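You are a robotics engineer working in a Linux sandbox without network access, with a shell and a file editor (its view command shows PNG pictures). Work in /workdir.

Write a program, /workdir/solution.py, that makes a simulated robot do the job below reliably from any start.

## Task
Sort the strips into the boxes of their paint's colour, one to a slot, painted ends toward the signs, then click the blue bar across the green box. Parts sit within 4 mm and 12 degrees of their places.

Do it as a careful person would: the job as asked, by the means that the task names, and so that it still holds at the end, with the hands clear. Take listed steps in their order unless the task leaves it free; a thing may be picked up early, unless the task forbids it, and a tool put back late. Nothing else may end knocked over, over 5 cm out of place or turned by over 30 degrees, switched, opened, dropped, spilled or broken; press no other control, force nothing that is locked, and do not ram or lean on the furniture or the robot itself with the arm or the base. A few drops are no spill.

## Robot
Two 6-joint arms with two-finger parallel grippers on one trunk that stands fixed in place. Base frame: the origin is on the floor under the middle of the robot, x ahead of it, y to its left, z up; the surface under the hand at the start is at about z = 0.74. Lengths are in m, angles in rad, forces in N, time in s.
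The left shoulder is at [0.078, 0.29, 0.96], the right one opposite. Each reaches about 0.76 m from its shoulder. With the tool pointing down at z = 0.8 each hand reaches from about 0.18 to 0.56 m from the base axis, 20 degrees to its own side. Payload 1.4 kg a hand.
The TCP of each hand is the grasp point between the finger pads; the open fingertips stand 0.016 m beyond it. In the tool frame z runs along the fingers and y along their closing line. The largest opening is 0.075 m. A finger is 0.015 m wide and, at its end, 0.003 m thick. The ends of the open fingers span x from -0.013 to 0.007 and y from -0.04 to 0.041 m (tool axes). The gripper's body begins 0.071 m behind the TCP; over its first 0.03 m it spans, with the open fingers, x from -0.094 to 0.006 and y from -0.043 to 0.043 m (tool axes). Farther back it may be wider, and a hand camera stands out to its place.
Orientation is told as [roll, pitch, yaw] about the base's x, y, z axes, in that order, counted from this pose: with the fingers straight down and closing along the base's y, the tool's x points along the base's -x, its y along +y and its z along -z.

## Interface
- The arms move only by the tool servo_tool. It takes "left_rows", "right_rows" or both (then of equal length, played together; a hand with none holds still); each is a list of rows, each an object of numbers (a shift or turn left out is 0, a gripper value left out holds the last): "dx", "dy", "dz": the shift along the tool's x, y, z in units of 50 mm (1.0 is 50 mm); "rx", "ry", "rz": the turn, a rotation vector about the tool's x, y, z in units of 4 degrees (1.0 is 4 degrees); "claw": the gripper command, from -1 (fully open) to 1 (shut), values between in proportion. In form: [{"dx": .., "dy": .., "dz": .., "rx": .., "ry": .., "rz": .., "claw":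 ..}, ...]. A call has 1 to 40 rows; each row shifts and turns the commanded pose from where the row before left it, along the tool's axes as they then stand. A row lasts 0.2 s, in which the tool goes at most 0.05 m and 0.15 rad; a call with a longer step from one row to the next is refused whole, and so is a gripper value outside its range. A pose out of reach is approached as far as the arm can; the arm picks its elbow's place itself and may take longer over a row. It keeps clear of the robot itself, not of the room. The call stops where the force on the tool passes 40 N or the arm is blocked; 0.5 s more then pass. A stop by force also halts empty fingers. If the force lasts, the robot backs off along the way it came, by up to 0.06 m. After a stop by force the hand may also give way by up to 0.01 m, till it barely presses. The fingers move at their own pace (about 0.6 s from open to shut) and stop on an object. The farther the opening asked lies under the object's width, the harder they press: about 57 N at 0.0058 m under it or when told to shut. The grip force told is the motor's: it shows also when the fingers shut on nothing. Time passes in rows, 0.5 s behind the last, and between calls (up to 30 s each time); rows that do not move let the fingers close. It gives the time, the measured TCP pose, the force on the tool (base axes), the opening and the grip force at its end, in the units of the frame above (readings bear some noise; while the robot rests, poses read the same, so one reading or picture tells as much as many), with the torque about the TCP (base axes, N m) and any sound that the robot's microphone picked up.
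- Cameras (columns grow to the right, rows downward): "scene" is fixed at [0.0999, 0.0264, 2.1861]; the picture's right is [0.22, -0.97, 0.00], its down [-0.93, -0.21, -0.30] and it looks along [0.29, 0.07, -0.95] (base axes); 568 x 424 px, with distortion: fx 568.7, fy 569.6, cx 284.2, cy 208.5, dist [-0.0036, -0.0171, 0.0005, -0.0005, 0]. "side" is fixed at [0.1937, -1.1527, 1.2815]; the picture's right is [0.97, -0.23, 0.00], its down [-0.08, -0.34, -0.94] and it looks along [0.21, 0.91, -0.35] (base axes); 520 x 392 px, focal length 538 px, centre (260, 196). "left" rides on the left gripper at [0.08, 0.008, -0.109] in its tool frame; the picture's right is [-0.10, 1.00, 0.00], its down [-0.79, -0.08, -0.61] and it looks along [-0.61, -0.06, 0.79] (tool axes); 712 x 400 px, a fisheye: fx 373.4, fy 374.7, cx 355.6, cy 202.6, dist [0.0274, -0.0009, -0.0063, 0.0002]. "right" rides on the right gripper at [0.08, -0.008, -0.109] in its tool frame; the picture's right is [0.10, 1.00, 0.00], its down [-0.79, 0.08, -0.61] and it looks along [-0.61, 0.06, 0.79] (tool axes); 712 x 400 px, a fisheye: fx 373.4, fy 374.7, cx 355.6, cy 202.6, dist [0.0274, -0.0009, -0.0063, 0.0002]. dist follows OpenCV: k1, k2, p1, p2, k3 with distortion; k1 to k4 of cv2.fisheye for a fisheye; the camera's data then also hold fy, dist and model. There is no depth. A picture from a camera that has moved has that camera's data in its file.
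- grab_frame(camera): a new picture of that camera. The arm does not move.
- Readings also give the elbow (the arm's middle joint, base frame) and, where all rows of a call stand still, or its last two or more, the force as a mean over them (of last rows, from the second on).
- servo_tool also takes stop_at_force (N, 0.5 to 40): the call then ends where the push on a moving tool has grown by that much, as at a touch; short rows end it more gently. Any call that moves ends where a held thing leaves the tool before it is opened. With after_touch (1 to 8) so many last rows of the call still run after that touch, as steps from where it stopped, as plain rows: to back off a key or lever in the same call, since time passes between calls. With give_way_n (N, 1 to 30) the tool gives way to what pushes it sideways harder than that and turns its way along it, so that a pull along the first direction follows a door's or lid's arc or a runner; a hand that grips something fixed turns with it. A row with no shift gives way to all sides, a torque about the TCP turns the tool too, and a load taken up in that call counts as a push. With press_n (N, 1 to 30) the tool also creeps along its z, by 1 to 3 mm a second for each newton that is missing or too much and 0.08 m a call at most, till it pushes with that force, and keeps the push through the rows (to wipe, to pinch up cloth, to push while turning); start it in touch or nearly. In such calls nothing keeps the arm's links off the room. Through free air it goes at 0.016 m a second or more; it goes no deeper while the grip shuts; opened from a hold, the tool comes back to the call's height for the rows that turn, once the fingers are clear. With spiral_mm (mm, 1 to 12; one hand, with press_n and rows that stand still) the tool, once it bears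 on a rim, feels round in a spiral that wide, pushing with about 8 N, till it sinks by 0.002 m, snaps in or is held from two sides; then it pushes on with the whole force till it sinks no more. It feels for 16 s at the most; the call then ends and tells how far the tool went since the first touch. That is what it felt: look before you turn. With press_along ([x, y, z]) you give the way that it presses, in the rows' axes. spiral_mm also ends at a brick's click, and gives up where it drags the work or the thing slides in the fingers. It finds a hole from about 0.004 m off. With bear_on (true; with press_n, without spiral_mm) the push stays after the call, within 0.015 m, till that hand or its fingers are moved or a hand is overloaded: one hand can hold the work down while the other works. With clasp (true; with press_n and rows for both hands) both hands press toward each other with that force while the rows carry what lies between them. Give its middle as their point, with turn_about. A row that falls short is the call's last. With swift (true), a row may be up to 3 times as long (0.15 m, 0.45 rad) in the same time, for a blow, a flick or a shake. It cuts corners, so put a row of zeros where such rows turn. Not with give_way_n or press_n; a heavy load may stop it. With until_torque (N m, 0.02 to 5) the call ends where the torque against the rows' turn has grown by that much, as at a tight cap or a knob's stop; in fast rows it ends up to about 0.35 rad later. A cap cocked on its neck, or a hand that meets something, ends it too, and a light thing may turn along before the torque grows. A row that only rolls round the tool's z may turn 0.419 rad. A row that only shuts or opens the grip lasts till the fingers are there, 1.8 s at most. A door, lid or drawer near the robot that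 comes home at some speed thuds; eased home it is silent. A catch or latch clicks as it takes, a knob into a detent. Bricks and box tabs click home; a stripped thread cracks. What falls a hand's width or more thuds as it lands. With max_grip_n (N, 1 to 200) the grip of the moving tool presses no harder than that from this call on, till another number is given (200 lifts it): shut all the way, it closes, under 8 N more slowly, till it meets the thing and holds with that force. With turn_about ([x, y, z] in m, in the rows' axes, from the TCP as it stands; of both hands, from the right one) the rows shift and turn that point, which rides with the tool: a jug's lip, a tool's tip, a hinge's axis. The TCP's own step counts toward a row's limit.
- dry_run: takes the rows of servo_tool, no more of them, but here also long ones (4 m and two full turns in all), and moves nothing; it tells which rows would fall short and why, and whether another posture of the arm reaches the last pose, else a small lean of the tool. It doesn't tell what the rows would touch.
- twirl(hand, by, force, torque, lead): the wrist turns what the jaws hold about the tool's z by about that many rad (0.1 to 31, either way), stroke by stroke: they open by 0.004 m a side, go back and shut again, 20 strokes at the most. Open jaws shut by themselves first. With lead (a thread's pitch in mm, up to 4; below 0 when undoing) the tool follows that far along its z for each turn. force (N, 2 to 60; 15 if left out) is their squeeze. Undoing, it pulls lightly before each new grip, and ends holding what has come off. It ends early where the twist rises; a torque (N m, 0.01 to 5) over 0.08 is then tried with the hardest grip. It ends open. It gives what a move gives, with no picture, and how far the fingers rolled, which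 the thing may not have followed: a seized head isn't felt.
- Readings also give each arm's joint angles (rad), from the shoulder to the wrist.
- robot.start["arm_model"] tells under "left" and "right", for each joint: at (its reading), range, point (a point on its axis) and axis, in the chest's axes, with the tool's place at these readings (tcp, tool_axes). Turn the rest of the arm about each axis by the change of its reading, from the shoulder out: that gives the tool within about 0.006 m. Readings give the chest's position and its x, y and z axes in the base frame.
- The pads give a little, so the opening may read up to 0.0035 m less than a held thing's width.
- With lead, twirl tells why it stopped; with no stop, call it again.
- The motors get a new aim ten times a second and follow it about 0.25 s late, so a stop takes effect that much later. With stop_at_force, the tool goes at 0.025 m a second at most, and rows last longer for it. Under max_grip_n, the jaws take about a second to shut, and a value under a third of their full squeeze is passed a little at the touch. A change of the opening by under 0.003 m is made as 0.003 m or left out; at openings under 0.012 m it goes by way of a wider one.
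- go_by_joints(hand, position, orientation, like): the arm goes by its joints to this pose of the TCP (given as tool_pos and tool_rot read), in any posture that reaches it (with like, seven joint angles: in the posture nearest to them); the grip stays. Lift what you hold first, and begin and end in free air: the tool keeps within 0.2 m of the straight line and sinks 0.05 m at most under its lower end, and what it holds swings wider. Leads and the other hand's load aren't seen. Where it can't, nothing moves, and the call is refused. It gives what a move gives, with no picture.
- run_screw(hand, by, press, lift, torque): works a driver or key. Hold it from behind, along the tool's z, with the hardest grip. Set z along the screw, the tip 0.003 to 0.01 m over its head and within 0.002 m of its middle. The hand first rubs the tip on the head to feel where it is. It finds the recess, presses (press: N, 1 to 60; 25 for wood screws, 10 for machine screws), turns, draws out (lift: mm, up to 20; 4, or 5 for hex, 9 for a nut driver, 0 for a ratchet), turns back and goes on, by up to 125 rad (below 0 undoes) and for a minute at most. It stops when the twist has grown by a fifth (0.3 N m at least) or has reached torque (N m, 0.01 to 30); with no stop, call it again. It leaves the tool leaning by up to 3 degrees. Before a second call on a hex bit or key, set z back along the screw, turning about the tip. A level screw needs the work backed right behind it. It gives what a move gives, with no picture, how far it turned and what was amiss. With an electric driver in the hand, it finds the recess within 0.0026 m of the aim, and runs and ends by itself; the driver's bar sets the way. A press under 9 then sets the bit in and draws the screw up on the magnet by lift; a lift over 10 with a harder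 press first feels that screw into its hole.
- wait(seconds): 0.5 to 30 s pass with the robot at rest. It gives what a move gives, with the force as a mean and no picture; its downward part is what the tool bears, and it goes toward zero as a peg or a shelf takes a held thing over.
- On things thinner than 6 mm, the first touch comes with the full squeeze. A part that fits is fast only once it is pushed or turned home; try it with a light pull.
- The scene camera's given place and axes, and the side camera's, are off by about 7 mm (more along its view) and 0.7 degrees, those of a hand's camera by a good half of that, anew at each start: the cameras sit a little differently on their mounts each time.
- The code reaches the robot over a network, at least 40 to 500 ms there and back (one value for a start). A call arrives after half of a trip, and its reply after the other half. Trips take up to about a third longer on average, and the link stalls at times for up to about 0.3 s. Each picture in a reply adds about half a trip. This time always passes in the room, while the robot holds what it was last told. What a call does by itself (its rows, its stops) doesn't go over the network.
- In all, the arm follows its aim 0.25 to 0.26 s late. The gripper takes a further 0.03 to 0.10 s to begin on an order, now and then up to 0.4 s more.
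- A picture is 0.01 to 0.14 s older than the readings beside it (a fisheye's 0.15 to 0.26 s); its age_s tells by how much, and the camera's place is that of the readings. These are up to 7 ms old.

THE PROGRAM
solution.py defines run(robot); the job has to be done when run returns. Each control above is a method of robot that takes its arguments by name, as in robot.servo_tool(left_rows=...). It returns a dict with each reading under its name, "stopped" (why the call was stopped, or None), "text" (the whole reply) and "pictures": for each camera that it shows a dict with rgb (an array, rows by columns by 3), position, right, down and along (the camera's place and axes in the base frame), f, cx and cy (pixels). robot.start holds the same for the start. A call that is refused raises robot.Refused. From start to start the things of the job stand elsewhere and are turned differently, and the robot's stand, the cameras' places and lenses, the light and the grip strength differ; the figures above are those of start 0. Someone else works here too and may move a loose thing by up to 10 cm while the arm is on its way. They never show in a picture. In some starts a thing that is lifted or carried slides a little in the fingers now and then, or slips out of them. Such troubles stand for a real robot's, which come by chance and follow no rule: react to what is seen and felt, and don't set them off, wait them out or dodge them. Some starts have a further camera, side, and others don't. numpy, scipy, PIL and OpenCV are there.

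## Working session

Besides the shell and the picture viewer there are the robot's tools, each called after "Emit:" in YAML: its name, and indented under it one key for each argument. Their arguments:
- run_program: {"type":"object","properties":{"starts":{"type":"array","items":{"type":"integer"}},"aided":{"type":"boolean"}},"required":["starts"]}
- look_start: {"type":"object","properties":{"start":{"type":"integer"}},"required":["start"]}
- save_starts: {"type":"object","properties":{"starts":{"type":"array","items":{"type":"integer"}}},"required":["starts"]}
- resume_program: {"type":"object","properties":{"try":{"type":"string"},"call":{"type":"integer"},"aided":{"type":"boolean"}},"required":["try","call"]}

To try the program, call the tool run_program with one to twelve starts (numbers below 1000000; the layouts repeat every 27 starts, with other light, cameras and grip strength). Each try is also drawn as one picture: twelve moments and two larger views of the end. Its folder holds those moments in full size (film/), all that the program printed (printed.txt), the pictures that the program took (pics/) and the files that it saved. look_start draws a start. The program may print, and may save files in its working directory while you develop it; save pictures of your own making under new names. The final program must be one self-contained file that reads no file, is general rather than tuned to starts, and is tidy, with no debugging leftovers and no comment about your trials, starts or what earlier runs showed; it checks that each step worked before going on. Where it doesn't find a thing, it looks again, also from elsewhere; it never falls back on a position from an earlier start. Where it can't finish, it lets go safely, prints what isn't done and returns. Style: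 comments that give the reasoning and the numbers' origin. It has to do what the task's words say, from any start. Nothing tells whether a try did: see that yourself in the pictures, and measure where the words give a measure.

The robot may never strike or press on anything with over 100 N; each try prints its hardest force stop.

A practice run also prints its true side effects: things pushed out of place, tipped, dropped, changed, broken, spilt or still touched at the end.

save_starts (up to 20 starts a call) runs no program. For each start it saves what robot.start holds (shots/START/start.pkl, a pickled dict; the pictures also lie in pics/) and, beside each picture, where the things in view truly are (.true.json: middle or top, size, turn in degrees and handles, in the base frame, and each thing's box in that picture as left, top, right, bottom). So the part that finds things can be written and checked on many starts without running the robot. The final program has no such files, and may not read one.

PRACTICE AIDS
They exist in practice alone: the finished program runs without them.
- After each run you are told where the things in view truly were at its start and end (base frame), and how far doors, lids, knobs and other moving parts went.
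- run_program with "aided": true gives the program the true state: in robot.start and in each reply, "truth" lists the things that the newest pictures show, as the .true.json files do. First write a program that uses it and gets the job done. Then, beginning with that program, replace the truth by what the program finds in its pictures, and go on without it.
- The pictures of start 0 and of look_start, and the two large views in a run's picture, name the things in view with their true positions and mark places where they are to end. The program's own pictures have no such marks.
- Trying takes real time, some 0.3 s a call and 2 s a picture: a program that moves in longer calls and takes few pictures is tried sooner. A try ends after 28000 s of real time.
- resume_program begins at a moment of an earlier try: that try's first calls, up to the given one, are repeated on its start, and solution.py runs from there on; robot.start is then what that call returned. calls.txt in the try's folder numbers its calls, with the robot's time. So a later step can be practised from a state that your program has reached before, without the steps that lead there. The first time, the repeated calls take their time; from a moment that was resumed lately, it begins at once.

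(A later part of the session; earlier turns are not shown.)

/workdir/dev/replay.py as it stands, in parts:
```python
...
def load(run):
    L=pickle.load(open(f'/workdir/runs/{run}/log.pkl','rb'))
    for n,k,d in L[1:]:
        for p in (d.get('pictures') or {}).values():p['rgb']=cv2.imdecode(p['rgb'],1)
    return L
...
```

View /workdir/v/a.png

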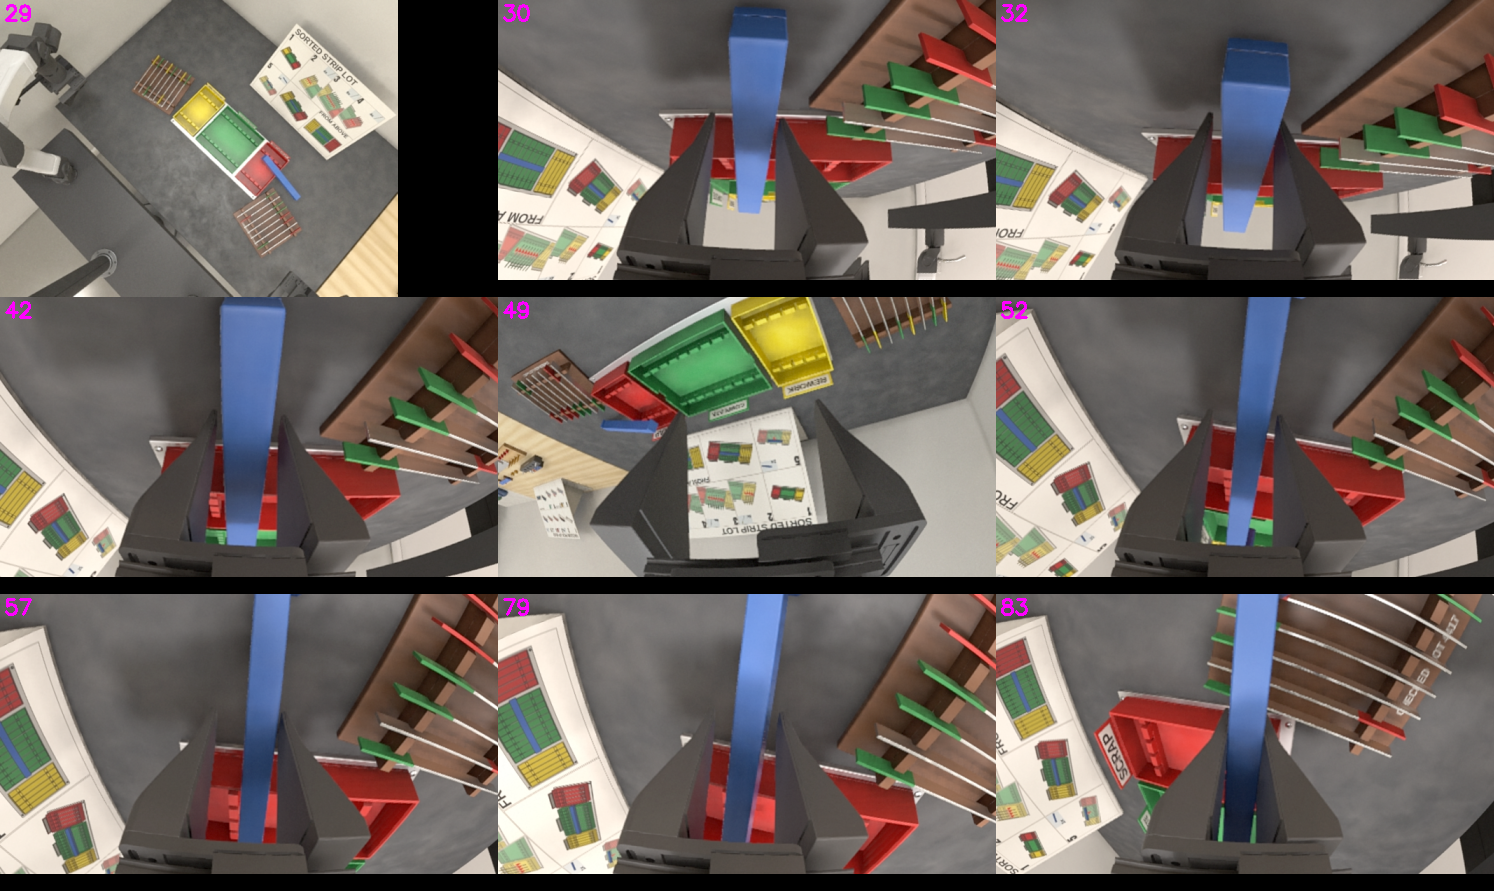

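```bash
cd /workdir; cat src/c_shapes.py
```

```text
# ---------------------------------------------------------------------------------- the hand

# Corners of the finger at +y, counted from its inner face: the tip's edge, the inner face's back
# and front edges, the outer outline, and points that close its shadow in the picture.
FINGER = np.array([[5.6, 0, 16.5], [6.0, 2.1, 16.6], [-6.1, -0.4, 12.7], [-42.6, 1.6, -29.6],
                   [7.0, -0.3, 9.0], [7.8, 3.4, -57.9], [7.2, 3.0, 13.2], [7.4, 7.5, -12.7],
                   [7.6, 25.0, -55.0], [7.8, 24.8, -64.1], [7, 25, -90], [7, 0, -90],
                   [-50, 0, -60], [-2, 0, 17]])
TIP = FINGER[0] * MM  # the lowest corner of a finger that leans ahead
# Balls (x, y, z, radius) that enclose that finger, and the gripper's rail, the wrist and the
# camera.  Measured in side-camera pictures.
FINGER_BALLS = np.array([(4, 0, 13, 3), (3, 0.5, 2, 5), (2, 1.5, -10, 6), (1, 3.5, -20, 7),
                         (0, 7, -31, 8), (0, 12, -42, 8), (0, 16, -55, 9), (-20, 3.5, -20, 7),
                         (-18, 9, -36, 8), (-35, 9, -35, 8), (-22, 16, -55, 9), (-45, 16, -55, 9),
                         (-65, 17, -62, 10), (-85, 17, -62, 10)]) * MM
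PALM_BALLS = np.array([(x, y, -78, 9) for x in (0, -22, -44, -65, -86) for y in (-35, 35)]
                      + [(-43, 0, -120, 30), (-43, 0, -166, 36), (45, 0, -118, 12),
                         (88, 0, -120, 22)]) * MM


def hand_balls(tool, opening=35 * MM):
    """The centres and radii of the hand's balls, for a tool pose or a stack of them."""
    finger = FINGER_BALLS + [0, opening / 2, 0, 0]
    balls = np.r_[finger, finger * [1, -1, 1, 1], PALM_BALLS]
    centres = balls[:, :3] @ np.swapaxes(tool[..., :3, :3], -1, -2) + tool[..., None, :3, 3]
    return centres, balls[:, 3]


def finger_corners(opening):
    return [(FINGER + [0, opening / MM / 2, 0]) * [1, side, 1] for side in (1, -1)]


def finger_shape(opening):
    """The tips weigh most: it is they that have to be placed."""
    shape = Shape()
    for corner in finger_corners(opening):
        for start, end, weight, spacing in ((0, 1, 3, 0.5), (2, 3, 1, 2), (4, 5, 0.3, 2),
                                            (6, 7, 1, 1), (7, 8, 1, 1), (8, 9, 0.5, 1)):
            shape.edge(corner[start], corner[end], weight=weight, spacing=spacing)
    return shape


def finger_shadow(view, tool, opening):
    """The pixels that the fingers and the gripper's rail cover, with 3 to spare."""
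    mask = np.zeros(view.blind.shape, np.uint8)
    for corners in finger_corners(opening):
        pixels = view.pixels(tool, corners * MM).round().astype(np.int32)
        for part in ([0, 1, 2, 3, 4, 5, 6, 7, 13], [3, 5, 7, 8, 9, 10, 11, 12]):
            cv2.fillConvexPoly(mask, cv2.convexHull(pixels[part]), 1)
    mask[int(view.pixels(tool, [7 * MM, 0, -60 * MM])[1]):] = 1
    return cv2.dilate(mask, np.ones((7, 7))) > 0


def hold(back, depth, tilt, roll=0.0):
    """The tool in a long thing's frame: the fingertips are so far before and below its middle."""
    return turn(roll) @ shift(-back, 0, -depth) @ tilted(tilt) @ shift(*-TIP)


def withdrawn(thing, grip, by):
    """The tool drawn back from its grip, across the thing and along the fingers' faces."""
    way = np.cross([1, 0, 0], grip[:3, 1])
    return thing @ shift(*by * way * np.sign(way[2])) @ grip


# ---------------------------------------------------------------------------------- the things

HALF_STRIP, STRIP_MIDDLE, STRIP_SIDE = 86, 6, 1.1  # half its length, height and thickness
BORDER = 41  # the paint begins this far from a strip's middle
PITCH, COMB = 22, 56  # from slot to slot, and from the middle to each of the two combs
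COMBS = np.array([[-COMB, 0, 0], [COMB, 0, 0]]) * MM
RACK_SLOTS = (3.5 - np.arange(8)) * PITCH
RACK_SEAT = 26  # height of a strip's middle in a rack
BOXES = {"yellow": (163, 4), "green": (0, 8), "red": (-163, 4)}  # y of the middle, slots
BOX_SLOTS = {colour: y + ((count - 1) / 2 - np.arange(count)) * PITCH
             for colour, (y, count) in BOXES.items()}
BOX_FOOT = 5.5  # the boxes' frame lies this far above the table, in their mounting plate
BOX_SEAT, RIM, NOTCH, SIGN = 21, 35, 27.3, 60  # heights in that frame
HALF_BAR, BAR_SIDE, BEAM = 102.2, 11, 8  # half the length, width and height of the bar's beam
BAR_MIDDLE, BAR_SEAT = 16, 36.3  # height of the beam's middle on its legs, and in the notches
BAR_HEIGHTS = {0: BAR_MIDDLE, 90: BAR_SIDE, -90: BAR_SIDE, 180: BEAM}  # that height when tipped
BAR_ENDS = np.array([[-HALF_BAR, 0, 0], [HALF_BAR, 0, 0]]) * MM

# How the things look from above, for spot.
BOX_PATCHES = [(colour, 90, y - count * PITCH / 2 - 10, y + count * PITCH / 2 + 10)
               for colour, (y, count) in BOXES.items()]
RACK_PATCHES = [("brown", 80, -90, 90)]
STRIP_PATCHES = [("light", HALF_STRIP, -3, 3)]
BAR_PATCHES = [("blue", 102, -14, 14)]  # its top and one side
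ANY_YAW = np.arange(0, 180, 2) * DEG

# What the hand has to keep clear of, as blocks between two corners.  The signs count as thick, or
# they would slip through between the balls that stand for the hand.
BOX_BULK = np.array([[(-104, -221, -99), (104, 221, 2)], [(-91, -218, -99), (91, 218, RIM)]]
                    + [[(70, y - 43, -99), (93, y + 43, SIGN)] for y, _ in BOXES.values()]) * MM
RACK_BULK = np.array([[(-95, -93, -99), (60, 93, 9)], [(-87, -92, -99), (87, 92, 32)]]) * MM
BOARD_BULK = np.array([[(0, -212, -99), (300, 212, 80)], [(45, -212, -99), (300, 212, 262)]]) * MM
BODY_BULK = np.array([[(-200, -500, 0), (175, 500, 860)]]) * MM  # as dry_run tells it


def clearance(frame, bulk, points):
    """How far each point lies outside a thing's blocks."""
    points = carry(inverse(frame), points)[..., None, :]
    outside = np.maximum(bulk[:, 0] - points, points - bulk[:, 1])
    return (np.linalg.norm(outside.clip(0), axis=-1) + outside.max(-1).clip(None, 0)).min(-1)


def add_combs(shape, slots, y0, y1, foot, top, mouth):
    """Two combs, 8 mm thick.  mouth is half a slot's width at the top."""
    for x in (-COMB, COMB):
        shape.block(x - 4, x + 4, y0, y1, 0, top - 4)
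        shape.edge((x - 4, y0, foot), (x - 4, y1, foot), (-1, 0, 0), weight=0.4)
        for start, end in zip(np.r_[slots + mouth, y0], np.r_[y1, slots - mouth]):
            shape.face(x - 4, x + 4, start, end, top, "xX")
            shape.face(x - 4, x + 4, start, end, top, "yY", spacing=3)


def add_strip(shape, y, z):
    """A strip on edge.  Only its top shows well: the sides mirror what is around them."""
    outline = (-HALF_STRIP, HALF_STRIP, y - STRIP_SIDE, y + STRIP_SIDE)
    shape.face(*outline, z + STRIP_MIDDLE, "yY")
    shape.block(*outline, z - STRIP_MIDDLE, z + STRIP_MIDDLE)


def strip_shape(ends=False):
    """One strip; if asked, with its ends and the border of its paint, which lies toward +x."""
    shape = Shape()
    add_strip(shape, 0, 0)
    if ends:
        side, top = STRIP_SIDE, STRIP_MIDDLE
        shape.face(-HALF_STRIP, HALF_STRIP, -side, side, top, "xX", weight=3, spacing=0.5)
        shape.edge((BORDER, -side, top), (BORDER, side, top), weight=3, spacing=0.5)
    return shape


def rack_shape(filled):
    """A rack with strips in these slots."""
    shape = Shape()
    shape.face(-94.7, 60, -92.2, 92.2, 8.6, "xyY", lighter=0)
    add_combs(shape, RACK_SLOTS, -91, 91, 8.6, 29.3, 3.45)
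    for y in filled:
        add_strip(shape, y, RACK_SEAT)
    return shape


def boxes_shape(filled=()):
    """The three boxes on their plate, with strips in these slots.  Faint edges weigh less."""
    shape = Shape()
    inner, outer, plate, floor, half_sign = 88, 90.4, 2, 4.4, 42.25
    for colour, (y, count) in BOXES.items():
        near, far = count * PITCH / 2 + 7, count * PITCH / 2 + 10.2
        shape.face(-outer, outer, y - far, y + far, RIM, "xX")
        shape.face(-inner, inner, y - near, y + near, RIM, "xX", lighter=-1)
        walls = [(-inner, inner, RIM)]
        if colour == "green":
            walls = [(-inner, -12, RIM), (-10.5, 10.5, NOTCH), (12, inner, RIM)]
        for x0, x1, top in walls:
            for y0, y1 in ((y - far, y - near), (y + near, y + far)):
                shape.face(x0, x1, y0, y1, top, "yY")
                shape.block(x0, x1, y0, y1, 0, top)
        for x0, x1, top in ((-outer, -inner, RIM), (inner, outer, RIM), (-outer, outer, floor)):
            shape.block(x0, x1, y - far, y + far, 0, top)
        shape.face(-outer, outer, y - far, y + far, plate, lighter=0, weight=0.5)
        shape.face(-inner, inner, y - near, y + near, floor, weight=0.3)
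        add_combs(shape, BOX_SLOTS[colour], y - near, y + near, floor, 24, 3.15)
        sign = [(outer, y + side * half_sign, z)
                for side, z in ((1, RIM), (1, SIGN), (-1, SIGN), (-1, RIM))]
        for start, end in zip(sign, sign[1:]):
            shape.edge(start, end, weight=0.3)
        shape.block(outer, outer + 2, y - half_sign, y + half_sign, RIM, SIGN)
    shape.face(-104, 104, -220.8, 220.8, plate, weight=0.5)
    for y in filled:
        add_strip(shape, y, BOX_SEAT)
    return shape


def board_shape():
    """The instruction board's white face, which leans back from its foot by 30 degrees."""
    shape = Shape()
    corners = [(0, -211.3, 0), (0, 211.3, 0), (149, 211.3, 262), (149, -211.3, 262)]
    for start, end in zip(corners, corners[1:] + corners[:1]):
        shape.edge(start, end, np.mean(corners, 0) - start, spacing=8)
    return shape


def lying(tipped):
    """The pose of a bar that is tipped over by so many degrees, told from where it would stand."""
    return shift(z=(BAR_HEIGHTS[tipped] - BAR_MIDDLE) * MM) @ turn(tipped * DEG)


def bar_shape(tipped=0):
    """The bar, tipped over by so many degrees, in the frame that it would have standing there.
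    The ends weigh most: they alone tell where it lies lengthwise."""
    shape = Shape()
    for z, sides, weight, spacing in ((BEAM, "xX", 1, 1.5), (BEAM, "yY", 0.3, 4),
                                      (-BEAM, "yY", 0.15, 4), (-BAR_MIDDLE, "xX", 0.5, 2)):
        shape.face(-HALF_BAR, HALF_BAR, -BAR_SIDE, BAR_SIDE, z, sides, 0, weight=weight,
                   spacing=spacing)
    shape.block(-HALF_BAR, HALF_BAR, -BAR_SIDE, BAR_SIDE, -BEAM, BEAM)
    for x in (-HALF_BAR, HALF_BAR):  # its legs, which are 2.5 mm thick
        inner = x - np.sign(x) * 2.5
        shape.block(*sorted((x, inner)), -BAR_SIDE, BAR_SIDE, -BAR_MIDDLE, BEAM)
        for y in (-BAR_SIDE, BAR_SIDE):
            shape.edge((x, y, -BAR_MIDDLE), (x, y, BEAM), weight=0.5, spacing=3)
        if tipped:  # only then their inner faces show
            for z in (-BEAM, -BAR_MIDDLE):
                shape.edge((inner, -BAR_SIDE, z), (inner, BAR_SIDE, z), spacing=1.5)
    shape.rows[:, :3] = carry(lying(tipped), shape.rows[:, :3])
    shape.rows[:, 3:6] = carry(turn(tipped * DEG), shape.rows[:, 3:6])
    shape.blocks = np.sort(carry(lying(tipped), shape.blocks), axis=1)
    return shape


def see_bar(view, guess, doubt, tipped=0):
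    """As fit, first with all but the bar blacked out.  That blurs its outline by a pixel, which
    is 5 mm in range, so the picture itself has the last word."""
    shape = bar_shape(tipped)
    bar, blue_share = fit(view.only_blue(), shape, guess, doubt)
    bar, share = refine(view, shape, bar, guess, doubt, (3, 2, 2))
    return bar, min(blue_share, share)


def paint_seen(view, rack):
    """For each slot, colour and end (far, near): how many points of that paint show."""
    colours = view.colours()
    points = np.array([[(end * x, y, RACK_SEAT + STRIP_MIDDLE)
                        for x in range(BORDER + 7, HALF_STRIP - 4, 3)]
                       for y in RACK_SLOTS for end in (1, -1)]) * MM
    pixels, shown = view.pixels(rack, points), view.shows(rack, points)
    return np.stack([(sample(colours[colour], pixels) * shown).sum(1).reshape(-1, 2)
                     for colour in BOXES], 1)


def paint_named(votes):
    """A slot's colour, and whether its painted end points ahead."""
    colour, end = np.unravel_index(np.argmax(votes), votes.shape)
    return list(BOXES)[colour], end == 0


def lengthwise(view, strip, within=60):
    """Slide a lone strip's pose along its line to where its top shows bare metal and paint.

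    Returns that pose and the turn (none or half) that points its x toward the paint.  The top is
    the lightest point across the line.  Its saturation is 0.1 where bare and 0.35 where painted.
    """
    x, y = np.mgrid[-HALF_STRIP - within:HALF_STRIP + within, -8:8.1:0.5]
    points = np.dstack([x, y, np.full_like(x, STRIP_MIDDLE)]) * MM
    colour = sample(view.balanced(), view.pixels(strip, points))
    light = colour.max(2)
    top = colour[np.arange(len(x)), np.argmax(light * (abs(y) <= 1.5), 1)]
    paint = np.ptp(top, axis=1) > 0.2 * top.max(1) + 8
    bare = (top.max(1) > 1.4 * np.median(light, 1) + 10) & ~paint
    shown = view.shows(strip, points.mean(1))
    painted = np.arange(-HALF_STRIP, HALF_STRIP) >= BORDER
    scores = np.array([np.correlate((2 * bare - 1) * shown, ~part)
                       + np.correlate((2 * paint - 1) * shown, part)
                       for part in (painted, painted[::-1])])
    slides = np.arange(-within, within + 1)
    way, k = np.unravel_index(np.argmax(scores - abs(slides) / 50), scores.shape)
    # Points that agree less those that don't: a strip gives over 0.8 of all that show.
    if scores[way, k] <= 0.65 * shown[k:k + len(painted)].sum():
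        raise Trouble("a strip does not stand where it was")
    return strip @ shift(slides[k] * MM), (NO_TURN, HALF_TURN)[way]


def near_end(view, strip, within=4.5):
    """How far along the strip its bare end shows from where it should; 0 if it doesn't show.

    The end face mirrors its surroundings.  If they are dark or coloured, the whiteness rises at
    its upper edge; else it rises at the lower one, which counts less, for a rim may hide it.
    Where no end is, grain and reflections give rises of about 0.1 a millimetre.
    """
    offsets, rise = np.arange(-within, within, 0.1), 0
    for z, weight in ((STRIP_MIDDLE, 1), (-STRIP_MIDDLE, 0.6)):
        points = np.stack(np.broadcast_arrays(offsets - HALF_STRIP, [[-0.4], [0], [0.4]], z), -1)
        white = sample(view.image, view.pixels(strip, points * MM)).mean(0).min(1)
        rise += 10 * weight * gaussian_filter1d(np.log(white + 30), 3, order=1).clip(0)
    return offsets[np.argmax(rise)] * MM if rise.max() > 0.18 else 0.0
```

```bash
cd /workdir; cat src/b_vision.py; sed -n 1,75p src/a_geo.py
```

```text
# ---------------------------------------------------------------------------------- pictures

# Hue (degrees) and saturation of each material, with room for the cameras' differences.
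HUES = {"yellow": (38, 68, 0.55, 1), "green": (95, 165, 0.30, 1), "red": (-20, 9, 0.55, 1),
        "brown": (2, 32, 0.22, 0.65), "blue": (214, 240, 0.2, 1)}


class View:
    """A picture, its lens and the camera's pose."""

    def __init__(self, picture, camera=None):
        self.rgb = picture["rgb"]
        self.image = cv2.GaussianBlur(self.rgb.astype(np.float32), (0, 0), 0.5)  # against grain
        self.focal = np.array([picture["f"], picture.get("fy", picture["f"])])
        self.centre = np.array([picture["cx"], picture["cy"]])
        self.dist = np.array(picture.get("dist", [0.0] * 5))
        self.fisheye = picture.get("model") == "fisheye"
        if camera is None:
            axes = np.array([picture["right"], picture["down"], picture["along"]]).T
            camera = pose(Rotation.from_matrix(axes).as_matrix(), picture["position"])
        self.camera = camera
        self.blind = np.zeros(self.rgb.shape[:2], bool)  # where the hand itself is in the way
        self.screens = []  # the poses and blocks of other things that may be in the way

    def project(self, points):
        """Pixels of points in the camera's frame, by OpenCV's lens models."""
        flat, depth, k = points[..., :2], points[..., 2:], self.dist
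        if self.fisheye:
            radius = np.linalg.norm(flat, axis=-1, keepdims=True) + 1e-12
            angle = np.arctan2(radius, depth)
            flat = flat / radius * angle * np.polyval([*k[::-1], 1], angle ** 2)
        else:
            flat = flat / np.maximum(depth, 1e-3)
            # Capped, or the polynomial would fold points far outside back into the picture.
            square = np.minimum((flat ** 2).sum(-1, keepdims=True), 1.5)
            flat = flat * np.polyval([k[4], k[1], k[0], 1], square)
        return flat * self.focal + self.centre

    def pixels(self, frame, points):
        return self.project(carry(inverse(self.camera) @ frame, points))

    def shows(self, frame, points):
        """Which of the points lie in the picture and not behind the hand or a screen."""
        pixels = np.round(self.pixels(frame, points)).astype(int)
        limit = np.array(self.blind.shape[::-1]) - 4
        inside = ((pixels > 3) & (pixels < limit)).all(-1)
        ahead = carry(inverse(self.camera) @ frame, points)[..., 2] > 0.02
        pixels = np.clip(pixels, 0, limit)
        shown = inside & ahead & ~self.blind[pixels[..., 1], pixels[..., 0]]
        for screen, blocks in self.screens:
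            shown &= ~self.hides(screen, blocks, carry(inverse(screen) @ frame, points))
        return shown

    def hides(self, frame, blocks, points):
        """Which points lie behind the blocks (pairs of corners).  Both are given in this frame."""
        points = points[..., None, :]
        sight = (inverse(frame) @ self.camera)[:3, 3] - points + 1e-9
        low, high = (blocks[:, 0] - points) / sight, (blocks[:, 1] - points) / sight
        enter, leave = np.minimum(low, high).max(-1), np.maximum(low, high).min(-1)
        return ((enter < leave) & (leave > 0) & (enter < 1)).any(-1)

    def balanced(self):
        """The image without the colour cast that its greys show."""
        top = self.image.max(2)
        grey = (top - self.image.min(2) < 0.25 * top) & (top > 30) & (top < 200)
        cast = np.median(self.image[grey], 0) if grey.any() else np.ones(3)
        return (self.image * cast.mean() / cast).astype(np.float32)

    def colours(self):
        """Masks of the job's colours, and of thin things that are lighter than their ground."""
        hue, rich, light = cv2.split(cv2.cvtColor(self.balanced() / 255, cv2.COLOR_RGB2HSV))
        hue = (hue + 60) % 360 - 60
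        masks = {name: (hue > h0) & (hue < h1) & (rich > r0) & (rich <= r1) & (light > 0.07)
                 for name, (h0, h1, r0, r1) in HUES.items()}
        masks["light"] = self.image.max(2) > 1.2 * cv2.medianBlur(self.rgb.max(2), 21) + 6
        return {name: mask.astype(np.float32) for name, mask in masks.items()}

    def only_blue(self):
        """This view with all else blacked out, so that the bar's shadow makes no edge."""
        image, view = self.balanced(), copy(self)
        blueness = (image[..., 2] - image[..., :2].max(2)) / (image[..., 2] + 20)
        view.image = image * np.clip((blueness - 0.07) / 0.13, 0, 1)[..., None]
        return view

    def without_blue(self):
        """This view, blind to what the bar covers."""
        view = copy(self)
        view.blind = self.blind | (cv2.dilate(self.only_blue().image.max(2), np.ones((5, 5))) > 10)
        return view


def sample(image, pixels):
    """The image's values at a two-dimensional array of pixels."""
    pixels = pixels.astype(np.float32)
    return cv2.remap(image, pixels[..., 0], pixels[..., 1], cv2.INTER_LINEAR,
                     borderMode=cv2.BORDER_REPLICATE)  # or the border would show as an edge


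def spot(view, patches, height, yaws, area):
    """Find a level pattern of coloured patches: its pose, good to a centimetre, and its score.

    The picture is laid onto the floor plan of the area (x from, x to, y from, y to) in 3 mm cells.
    A patch is (colour, half length, y from, y to); the 20 mm around it count against it.
    """
    cell = 3
    x, y = np.mgrid[area[0]:area[1]:cell * MM, area[2]:area[3]:cell * MM]
    ground = np.stack([x, y, np.full_like(x, TABLE + height * MM)], -1)
    pixels, shown = view.pixels(BASE, ground), view.shows(BASE, ground)
    colours = view.colours()
    maps = [sample(colours[patch[0]], pixels) * shown for patch in patches]
    size = max(np.hypot(length, max(-y0, y1)) for _, length, y0, y1 in patches) // cell + 10
    u, v = np.mgrid[-size:size + 1, -size:size + 1] * cell
    best = (None, -np.inf)
    for yaw in yaws:
        along, aside = u * np.cos(yaw) + v * np.sin(yaw), v * np.cos(yaw) - u * np.sin(yaw)
        score = 0
        for ground_map, (_, length, y0, y1) in zip(maps, patches):
            outside = np.maximum.reduce([abs(along) - length, y0 - aside, aside - y1]) / cell
            patch, around = np.clip(0.5 - outside, 0, 1), np.clip(7 - outside, 0, 1)
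            kernel = (2 * patch - around) / patch.sum() / len(patches)
            score = score + cv2.filter2D(ground_map, -1, kernel, borderType=cv2.BORDER_CONSTANT)
        peak = np.unravel_index(np.argmax(score), score.shape)
        if score[peak] > best[1]:
            best = (shift(x[peak], y[peak], TABLE) @ turn(yaw=yaw), score[peak])
    return best


# ---------------------------------------------------------------------------------- edge fitting

class Shape:
    """Sample points along a thing's straight edges, and the blocks that can hide them."""

    def __init__(self):
        # A row holds a point, the edge's direction, the side that is lighter, and a weight.
        self.rows = np.zeros((0, 10))
        self.blocks = np.zeros((0, 2, 3))

    def edge(self, start, end, lighter=(0, 0, 0), weight=1.0, spacing=4.0):
        """Its points keep 0.8 mm off the corners, where two edges blur into each other."""
        start, way = np.array(start, float), np.subtract(end, start)
        length = np.linalg.norm(way)
        count = max(1, round(length / spacing))
        parts = 0.5 + ((np.arange(count) + 0.5) / count - 0.5) * max(0.5, 1 - 1.6 / length)
        rest = np.tile([*way / length, *lighter, weight], (count, 1))
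        self.rows = np.r_[self.rows, np.c_[(start + parts[:, None] * way) * MM, rest]]

    def face(self, x0, x1, y0, y1, z, sides="xXyY", lighter=1, **style):
        """Edges of a level face, which is lit from above; lighter=-1 if it is a hole in one.

        sides names those that count: x for the one at x0, X for the one at x1, and so on.
        """
        for side, start, end, inward in (("x", (x0, y0, z), (x0, y1, z), (lighter, 0, 0)),
                                         ("X", (x1, y0, z), (x1, y1, z), (-lighter, 0, 0)),
                                         ("y", (x0, y0, z), (x1, y0, z), (0, lighter, 0)),
                                         ("Y", (x0, y1, z), (x1, y1, z), (0, -lighter, 0))):
            if side in sides:
                self.edge(start, end, inward, **style)

    def block(self, x0, x1, y0, y1, z0, z1):
        """It is shrunk a little, so that it doesn't hide its own edges."""
        corners = np.array([[x0, y0, z0], [x1, y1, z1]]) + [[0.3], [-0.3]]
        self.blocks = np.r_[self.blocks, corners[None] * MM]

    def seen(self, view, frame):
        """The rows that the view can show with the thing at this pose."""
        rows = self.rows[view.shows(frame, self.rows[:, :3])]
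        return rows[~view.hides(frame, self.blocks, rows[:, :3])]


class Crossings:
    """The picture's edge strength on short lines across each visible sample point of a shape.

    The lines go reach pixels to either side, in steps of half a pixel.
    """

    def __init__(self, view, shape, frame, reach):
        rows = shape.seen(view, frame)
        if len(rows) < 8:  # too little in view: a weightless stand-in keeps the sums defined
            rows = shape.rows[:8] * np.r_[np.ones(9), 0]
        self.view, self.points, self.weight = view, rows[:, :3], rows[:, 9]
        self.pixels = view.pixels(frame, self.points)
        along = view.pixels(frame, self.points + 1e-4 * rows[:, 3:6]) - self.pixels
        along /= np.linalg.norm(along, axis=1, keepdims=True) + 1e-12
        self.normal = along[:, ::-1] * [-1, 1]
        lighter = np.sign(self.across(frame, self.points + 1e-4 * rows[:, 6:9]))
        steps = np.arange(-reach - 1, reach + 1.01, 0.5)
        line = self.pixels[:, None] + steps[:, None] * self.normal[:, None]
        colour = sum(sample(view.image, line + k * along[:, None]) for k in (-1.2, 0, 1.2)) / 3
        light, white = colour.max(2), colour.min(2)
        slope = np.linalg.norm(colour[:, 4:] - colour[:, :-4], axis=2) / 2
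        # Bare metal counts as lighter than paint if it is clearly whiter.
        wrong_way = (((light[:, 4:] - light[:, :-4]) * lighter[:, None] < 0)
                     & ((white[:, 4:] - white[:, :-4]) * lighter[:, None] < 12))
        self.steps = steps[2:-2]
        # Taken relative to the brightness there, so that edges in shade count as much.
        self.slope = np.where(wrong_way, 0.25, 1) * slope / (light.mean(1, keepdims=True) + 30)
        middle = self.slope[:, 1:-1]
        is_peak = (middle >= self.slope[:, :-2]) & (middle > self.slope[:, 2:])
        self.peaks = np.pad(middle * is_peak, ((0, 0), (1, 1)))

    def across(self, frame, points):
        """How far along their lines these points show, in pixels."""
        return ((self.view.pixels(frame, points) - self.pixels) * self.normal).sum(1)

    def gains(self, frame):
        """How far each point moves across its edge for a small step of the thing."""
        now = self.across(frame, self.points)
        gain = np.stack([(self.across(frame, self.points + 1e-5 * axis) - now) / 1e-5
                         for axis in np.eye(3)], 1)
        return np.c_[gain, np.cross(self.points, gain)]

    def nearest(self):
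        """For each point the offset of the best edge near it, and how much to trust that."""
        nearness = np.exp(-(self.steps / self.steps[-1]) ** 2)
        k = np.argmax(np.sqrt(self.peaks) * nearness, 1).clip(1, len(self.steps) - 2)
        i = np.arange(len(k))
        # The top of the parabola through three steps.
        before, at, after = (self.slope[i, k + j] for j in (-1, 0, 1))
        fraction = np.clip((before - after) / np.minimum(before - 2 * at + after, -1e-9), -1, 1)
        return self.steps[k] + fraction / 4, self.weight * clearness(self.peaks[i, k])

    def share(self, within=1.0):
        """The share of the points that have an edge within so many pixels."""
        offset, trust = self.nearest()
        return trust[abs(offset) < within].sum() / (self.weight.sum() + 1e-9)


def clearness(slope):
    """0 for the slope that grain gives, 1 for a plain edge."""
    return np.clip((slope - 0.015) / 0.05, 0, 1)


FIXED = 0.01  # the doubt, in mm or degrees, for what a fit is not to change


def spread(position, angle):
    """Six doubts from one or three in mm and one or three in degrees."""
    return np.r_[np.ones(3) * position * MM, np.ones(3) * angle * DEG]


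def fit(view, shape, guess, doubt):
    """The thing's pose near a guess, and the share of its edges that are found there.

    doubt holds how far the guess may be off, along and about the thing's axes.  Many poses within
    it climb toward the picture's edges, ever less blurred; the best one is then refined.
    """
    reach = 30
    cut = Crossings(view, shape, guess, reach)
    gains, stiffness = cut.gains(guess), np.diag(1 / doubt ** 2)
    pull = gains @ np.linalg.inv(gains.T * cut.weight @ gains + stiffness)
    steps = np.random.default_rng(0).normal(size=(150, 6)) * doubt
    steps[0] = 0

    def at(table):
        columns = np.round(2 * (steps @ gains.T + reach)).astype(int).clip(0, 4 * reach)
        return table[np.arange(len(gains)), columns] * cut.weight

    for blur in (3, 2, 1.2):
        smeared = gaussian_filter1d(clearness(cut.peaks), 2 * blur, axis=1, mode="constant")
        merit = np.log(5 * blur * smeared + 0.25)  # 0.25 bounds the cost of an edge not found
        uphill = np.gradient(merit, 0.5, axis=1) * blur ** 2
        for _ in range(8):
            steps = steps + 2 * at(uphill) @ pull
    best = np.argmax(at(merit).sum(1) - ((steps / doubt) ** 2).sum(1) / 2)
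    return refine(view, shape, guess @ from_step(steps[best]), guess, doubt)


def refine(view, shape, frame, guess, doubt, reaches=(5, 3, 2, 2)):
    """As fit, from a pose that is a few pixels off: least squares that discount stray edges."""
    stiffness = np.diag(0.3 / doubt ** 2)  # an edge is good to about half a pixel
    for reach in reaches:
        cut = Crossings(view, shape, frame, reach)
        offset, trust = cut.nearest()
        for _ in range(3):
            miss, gains = cut.across(frame, cut.points) - offset, cut.gains(frame)
            weighted = gains.T * trust / (1 + (4 * miss / reach) ** 2)
            strain = stiffness @ to_step(inverse(guess) @ frame)
            frame = frame @ from_step(-np.linalg.solve(weighted @ gains + stiffness,
                                                       weighted @ miss + strain))
    return frame, Crossings(view, shape, frame, 2).share()


def best_of(results):
    return max(results, key=lambda result: result[1])


def best_in_row(view, shape, result, slots=(-1, 1)):
    """Combs repeat with every slot, so a fit has to beat its neighbours."""
    return best_of([result] + [fit(view, shape, result[0] @ shift(y=count * PITCH * MM),
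                                   spread(3, 1)) for count in slots])


def search(view, shape, guess, enough):
    """As fit, for a guess that is centimetres and degrees off.  Ends at a share that is enough."""
    image = cv2.GaussianBlur(view.image, (0, 0), 1.4)
    dx, dy = cv2.Sobel(image, -1, 1, 0) / 8, cv2.Sobel(image, -1, 0, 1) / 8
    edges = np.stack([np.linalg.norm(dx * np.cos(a) + dy * np.sin(a), axis=2)
                      for a in np.arange(8) * np.pi / 8]) / (image.max(2) + 30)
    edges = np.minimum(edges, 0.06)  # all plain edges count alike
    edges -= 0.7 * edges.mean(0)  # clutter has edges in every direction
    best = (guess, 0)
    for x, y in product((0, -24, 24), (0, -24, 24)):
        found = best_of(sweep(view, shape, guess @ shift(x * MM, y * MM), edges, twist)
                        for twist in (-0.08, -0.04, 0, 0.04, 0.08))
        best = best_of([best, best_in_row(view, shape, found, (-2, -1, 1, 2))])
        if best[1] > enough:
            break
    return best


def sweep(view, shape, guess, edges, twist):
    """Turn the shape about the camera, and fit it where it meets the most edges.

    60 pixels each way are 9 degrees, half as much again as a hand's reading may be off.  edges
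    holds the picture's edge strength for eight directions.
    """
    cut = Crossings(view, shape, guess, 1)
    points, normal = carry(inverse(view.camera) @ guess, cut.points[::3]), cut.normal[::3]
    way = np.round(np.arctan2(normal[:, 1], normal[:, 0]) * 8 / np.pi).astype(int) % 8
    swings = np.mgrid[-60:61:3, -60:61:3].reshape(2, -1).T / view.focal[0]
    turns = Rotation.from_rotvec(np.c_[swings, np.full(len(swings), twist)]).as_matrix()
    pixels = view.project(points @ turns.transpose(0, 2, 1)).round().astype(int)
    pixels = pixels.clip(0, np.array(view.blind.shape[::-1]) - 1)
    best = np.argmax(edges[way, pixels[..., 1], pixels[..., 0]] @ cut.weight[::3])
    turned = view.camera @ pose(turns[best]) @ inverse(view.camera) @ guess
    return fit(view, shape, turned, spread(7, 1.5))
"""Sort the strips into the boxes of their colour, then click the blue bar across the green box.

1. Find the boxes and both racks, and read each strip's colour and which way it faces.
2. Move the strips one by one.  One that faces the wrong way, or whose slot the other arm reaches
   better, is stood on the table and taken anew.
3. Bring the bar within reach, lay it into the green box's notches and press it until it snaps.

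The arms' readings are off by millimetres and degrees, and a slot leaves 2 mm of play.  So every
fine move is steered by the hand's own camera: the edges of a known shape (fingers, rack, boxes,
strip, bar) are fitted to the picture, which gives that thing's pose relative to the fingers.  The
share of its edges that are found there tells whether the fit is right.

Poses are 4 x 4 matrices in metres.  Shapes are given in millimetres, as measured in hand-camera
pictures.  In a thing's frame z is up, and x runs along the bar or the strips (toward the signs).
"""
from contextlib import suppress
from copy import copy
from itertools import product

import cv2
import numpy as np
from scipy.ndimage import gaussian_filter1d
from scipy.optimize import least_squares
from scipy.spatial.transform import Rotation

MM = 0.001
DEG = np.pi / 180
TABLE = 0.74  # from the robot's description


class Trouble(Exception):
    """A step did not work out."""


# ---------------------------------------------------------------------------------- geometry

def pose(rotation=np.eye(3), position=(0, 0, 0)):
    result = np.eye(4)
    result[:3, :3], result[:3, 3] = rotation, position
    return result


def shift(x=0.0, y=0.0, z=0.0):
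    return pose(position=(x, y, z))


def turn(roll=0.0, pitch=0.0, yaw=0.0):
    return pose(Rotation.from_euler("xyz", [roll, pitch, yaw]).as_matrix())


NO_TURN, HALF_TURN = turn(), turn(yaw=np.pi)
BASE = pose()


def raised(frame, height):
    return shift(z=height) @ frame


def inverse(frame):
    return pose(frame[:3, :3].T, -frame[:3, :3].T @ frame[:3, 3])


def carry(frame, points):
    """Points given in a frame, told in the frame that it is given in."""
    return np.asarray(points) @ frame[:3, :3].T + frame[:3, 3]


def from_step(step):
    """A pose from six numbers: a shift and a rotation vector."""
    return pose(Rotation.from_rotvec(step[3:]).as_matrix(), step[:3])


def to_step(frame):
    return np.r_[frame[:3, 3], Rotation.from_matrix(frame[:3, :3]).as_rotvec()]
```

```bash
cd /workdir; grep -l 'lost what it held' runs/*/notes.txt; cat dev/replay.py | head -30; cat > dev/slips.py <<'EOF'
import sys,glob,pickle,numpy as np
for run in sys.argv[1:]:
    L=pickle.load(open('runs/%s/log.pkl'%run,'rb'))
    for i,(n,k,d) in enumerate(L):
        if 'left the tool' in str(d.get('stopped')):
            side='left' if 'left_rows' in k else 'right'
            print('==',run,i,d['stopped'][:60])
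            for n2,k2,d2 in L[max(1,i-5):i+1]:
                rows=k2.get(side+'_rows',[])
                print('  ',n2,len(rows),'t %.1f'%d2['time'],'op %.1f'%(d2[side+'_opening']*1000),'gf',d2[side+'_grasp_force'],np.round(d2[side+'_tool_pos'],3),np.round(np.degrees(d2[side+'_tool_rot'])), 'maxstep %.0f mm %.1f deg'%(max([50*np.hypot(np.hypot(r['dx'],r['dy']),r['dz']) for r in rows]+[0]),max([4*np.hypot(np.hypot(r['rx'],r['ry']),r['rz']) for r in rows]+[0])), d2.get('heard',''))
EOF
python dev/slips.py $(grep -l 'lost what it held' runs/04*/notes.txt runs/03*/notes.txt | cut -d/ -f2)
```

```text
runs/037_start297/notes.txt
runs/038_start307/notes.txt
runs/040_start300/notes.txt
runs/041_start297/notes.txt
runs/041_start300/notes.txt
runs/042_start561/notes.txt
runs/045_start557/notes.txt
runs/047_start300/notes.txt
runs/047_start307/notes.txt
runs/047_start311/notes.txt
runs/047_start318/notes.txt
"""replay.py RUN: feeds a logged try to solution.py's _run"""
import pickle,sys,cv2,numpy as np
sys.path.insert(0,'/workdir')
def load(run):
    L=pickle.load(open(f'/workdir/runs/{run}/log.pkl','rb'))
    for n,k,d in L[1:]:
        for p in (d.get('pictures') or {}).values():p['rgb']=cv2.imdecode(p['rgb'],1)
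    return L
class Fake:
    class Refused(Exception):pass
    def __init__(s,L):s.L=L;s.i=0;s.start=L[0][2]
    def __getattr__(s,n):
        def f(**k):
            s.i+=1
            assert s.L[s.i][0]==n,(s.i,n,s.L[s.i][0]);return s.L[s.i][2]
        return f
== 040_start300 117 stopped in row 2 (left hand): the held thing left the tool; 
   servo_tool 2 t 253.3 op 34.8 gf 0.0 [ 0.295 -0.201  0.788] [ -1. -36. -77.] maxstep 6 mm 0.5 deg Traceback (most recent call last):
  File "/workdir/dev/slips.py", line 10, in <module>
    print('  ',n2,len(rows),'t %.1f'%d2['time'],'op %.1f'%(d2[side+'_opening']*1000),'gf',d2[side+'_grasp_force'],np.round(d2[side+'_tool_pos'],3),np.round(np.degrees(d2[side+'_tool_rot'])), 'maxstep %.0f mm %.1f deg'%(max([50*np.hypot(np.hypot(r['dx'],r['dy']),r['dz']) for r in rows]+[0]),max([4*np.hypot(np.hypot(r['rx'],r['ry']),r['rz']) for r in rows]+[0])), d2.get('heard',''))
                                     ~~^^^^^^^^
KeyError: 'time'
```

```bash
cd /workdir; sed -i "s/for n2,k2,d2 in L\[max(1,i-5):i+1\]:/for n2,k2,d2 in [e for e in L[max(1,i-5):i+1] if 'time' in e[2]][-3:]:/" dev/slips.py; python dev/slips.py 042_start561 045_start557 047_start300 047_start307 047_start318 041_start297 041_start300; python - <<'EOF'
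# all bar grips by opening, over the whole-run batches
import glob,pickle,numpy as np
for run in sorted(glob.glob('/workdir/runs/04[25]_*')):
    L=pickle.load(open(run+'/log.pkl','rb'));out=[]
    for side in('left','right'):
        held=False
        for n,k,d in L[1:]:
            if side+'_rows' not in k: continue
            o=d[side+'_opening']*1000;g=d[side+'_grasp_force']
            if g>20 and o>12:
                if not held: out.append([side[0]])
                held=True
                if len(out[-1])==1 or abs(out[-1][-1]-o)>0.7: out[-1].append(round(o,1))
            else:
                if held and o<1: out[-1].append('LOST')
                held=False
    print(run[-3:],out)
EOF
```

```text
== 042_start561 637 stopped in row 2 (left hand): the held thing left the tool; 
   servo_tool 4 t 1036.5 op 21.1 gf 48.9 [0.672 0.337 0.761] [  3. -33.  13.] maxstep 0 mm 0.0 deg 
   servo_tool 2 t 1038.0 op 21.1 gf 48.9 [0.671 0.337 0.774] [  3. -33.  13.] maxstep 15 mm 0.3 deg 
   servo_tool 2 t 1040.8 op 0.0 gf 37.0 [0.671 0.337 0.836] [  3. -32.  13.] maxstep 32 mm 0.7 deg 
== 045_start557 587 stopped in row 1 (left hand): the held thing left the tool; 
   servo_tool 2 t 755.2 op 24.8 gf 58.7 [0.65  0.244 0.776] [-20. -19.  99.] maxstep 16 mm 0.3 deg 
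   servo_tool 2 t 756.1 op 15.7 gf 0.1 [0.653 0.243 0.847] [-21. -19.  99.] maxstep 35 mm 0.4 deg 
   servo_tool 16 t 757.1 op 0.0 gf 46.2 [0.648 0.244 0.846] [-20. -19.  99.] maxstep 16 mm 2.1 deg 
== 047_start300 154 stopped in row 12 (left hand): the held thing left the tool;
   servo_tool 2 t 332.7 op 16.0 gf 55.1 [ 0.235 -0.218  0.861] [  0. -23. -78.] maxstep 27 mm 0.2 deg 
   servo_tool 16 t 336.9 op 16.0 gf 55.1 [ 0.192 -0.089  0.855] [  0. -23. -78.] maxstep 18 mm 0.8 deg 
   servo_tool 20 t 341.9 op 0.0 gf 42.3 [0.26  0.12  0.846] [-48.  -6. -49.] maxstep 31 mm 8.0 deg 
== 047_start300 173 stopped in row 1 (left hand): the held thing left the tool; 
   servo_tool 2 t 377.2 op 16.0 gf 54.9 [0.261 0.093 0.793] [   3.  -32. -101.] maxstep 9 mm 0.2 deg 
   servo_tool 2 t 378.6 op 17.2 gf 0.0 [0.265 0.09  0.853] [   5.  -32. -103.] maxstep 31 mm 0.4 deg 
   servo_tool 29 t 379.8 op 0.0 gf 42.2 [0.262 0.093 0.853] [   4.  -32. -102.] maxstep 8 mm 6.7 deg 
== 047_start307 101 stopped in row 19 (right hand): the held thing left the tool
   servo_tool 2 t 189.0 op 25.9 gf 50.3 [ 0.699 -0.282  0.787] [-31. -21. 100.] maxstep 16 mm 0.4 deg 
   servo_tool 2 t 190.2 op 25.9 gf 49.4 [ 0.699 -0.282  0.85 ] [-31. -21. 101.] maxstep 33 mm 0.7 deg 
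   servo_tool 19 t 194.3 op 0.0 gf 38.7 [ 0.567 -0.286  0.846] [-30. -21. 100.] maxstep 16 mm 1.2 deg 
== 047_start318 134 stopped in row 2 (left hand): the held thing left the tool; 
   servo_tool 2 t 223.4 op 16.0 gf 50.8 [ 0.29  -0.102  0.78 ] [  2.   0. -32.] maxstep 0 mm 0.0 deg 
   servo_tool 2 t 224.5 op 16.0 gf 51.0 [ 0.29  -0.102  0.797] [  2.   0. -32.] maxstep 16 mm 0.2 deg 
   servo_tool 2 t 226.6 op 0.0 gf 39.5 [ 0.29  -0.103  0.852] [  2.   0. -32.] maxstep 27 mm 0.1 deg 
== 041_start297 289 stopped in row 2 (left hand): the held thing left the tool; 
   servo_tool 4 t 447.4 op 20.8 gf 55.8 [ 0.308 -0.007  0.775] [   5.  -25. -141.] maxstep 0 mm 0.0 deg 
   servo_tool 2 t 448.4 op 20.8 gf 56.3 [ 0.309 -0.008  0.79 ] [   5.  -25. -141.] maxstep 9 mm 0.3 deg 
   servo_tool 2 t 449.6 op 0.0 gf 4.2 [ 0.308 -0.007  0.854] [   5.  -25. -141.] maxstep 33 mm 0.3 deg 
== 041_start300 217 stopped in row 19 (left hand): the held thing left the tool;
   servo_tool 2 t 464.9 op 20.8 gf 53.3 [0.288 0.252 0.85 ] [   7.   -9. -122.] maxstep 31 mm 1.3 deg 
   servo_tool 7 t 467.3 op 20.8 gf 53.2 [0.285 0.252 0.853] [   7.   -9. -122.] maxstep 7 mm 2.3 deg 
   servo_tool 36 t 474.4 op 0.0 gf 38.8 [ 0.35  -0.022  0.895] [-25. -40. -50.] maxstep 20 mm 5.6 deg thud
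540 [['l', 25.2], ['l', 21.3]]
543 [['l', 25.8], ['l', 21.3]]
545 [['l', 26.4], ['l', 21.4]]
547 [['l', 21.4], ['l', 21.4]]
549 [['l', 24.8, 21.4], ['l', 21.2]]
550 [['l', 26.3], ['r', 21.6]]
552 [['l', 21.4]]
554 [['l', 22.9, 21.4], ['l', 20.9]]
555 [['l', 26.5, 21.4], ['r', 21.4], ['r', 21.4]]
561 [['l', 21.5, 'LOST'], ['l', 22.2], ['l', 21.5]]
563 [['l', 26.4], ['r', 21.5]]
566 [['l', 24.8, 21.3], ['l', 21.3]]
541 [['l', 26.3], ['l', 21.2]]
542 [['l', 26.2], ['l', 21.3]]
544 [['l', 24.6], ['l', 21.3]]
546 [['l', 22.6, 21.5], ['l', 21.5]]
548 [['l', 22.0, 21.2], ['l', 21.5]]
551 [['l', 21.1]]
553 [['l', 21.8], ['l', 21.4]]
556 [['l', 26.4], ['l', 21.3]]
557 [['l', 24.8], ['l', 22.3, 21.4]]
558 [['l', 21.2], ['l', 21.2]]
559 [['l', 22.2, 21.1], ['l', 21.5]]
560 [['l', 25.7], ['r', 21.6]]
```

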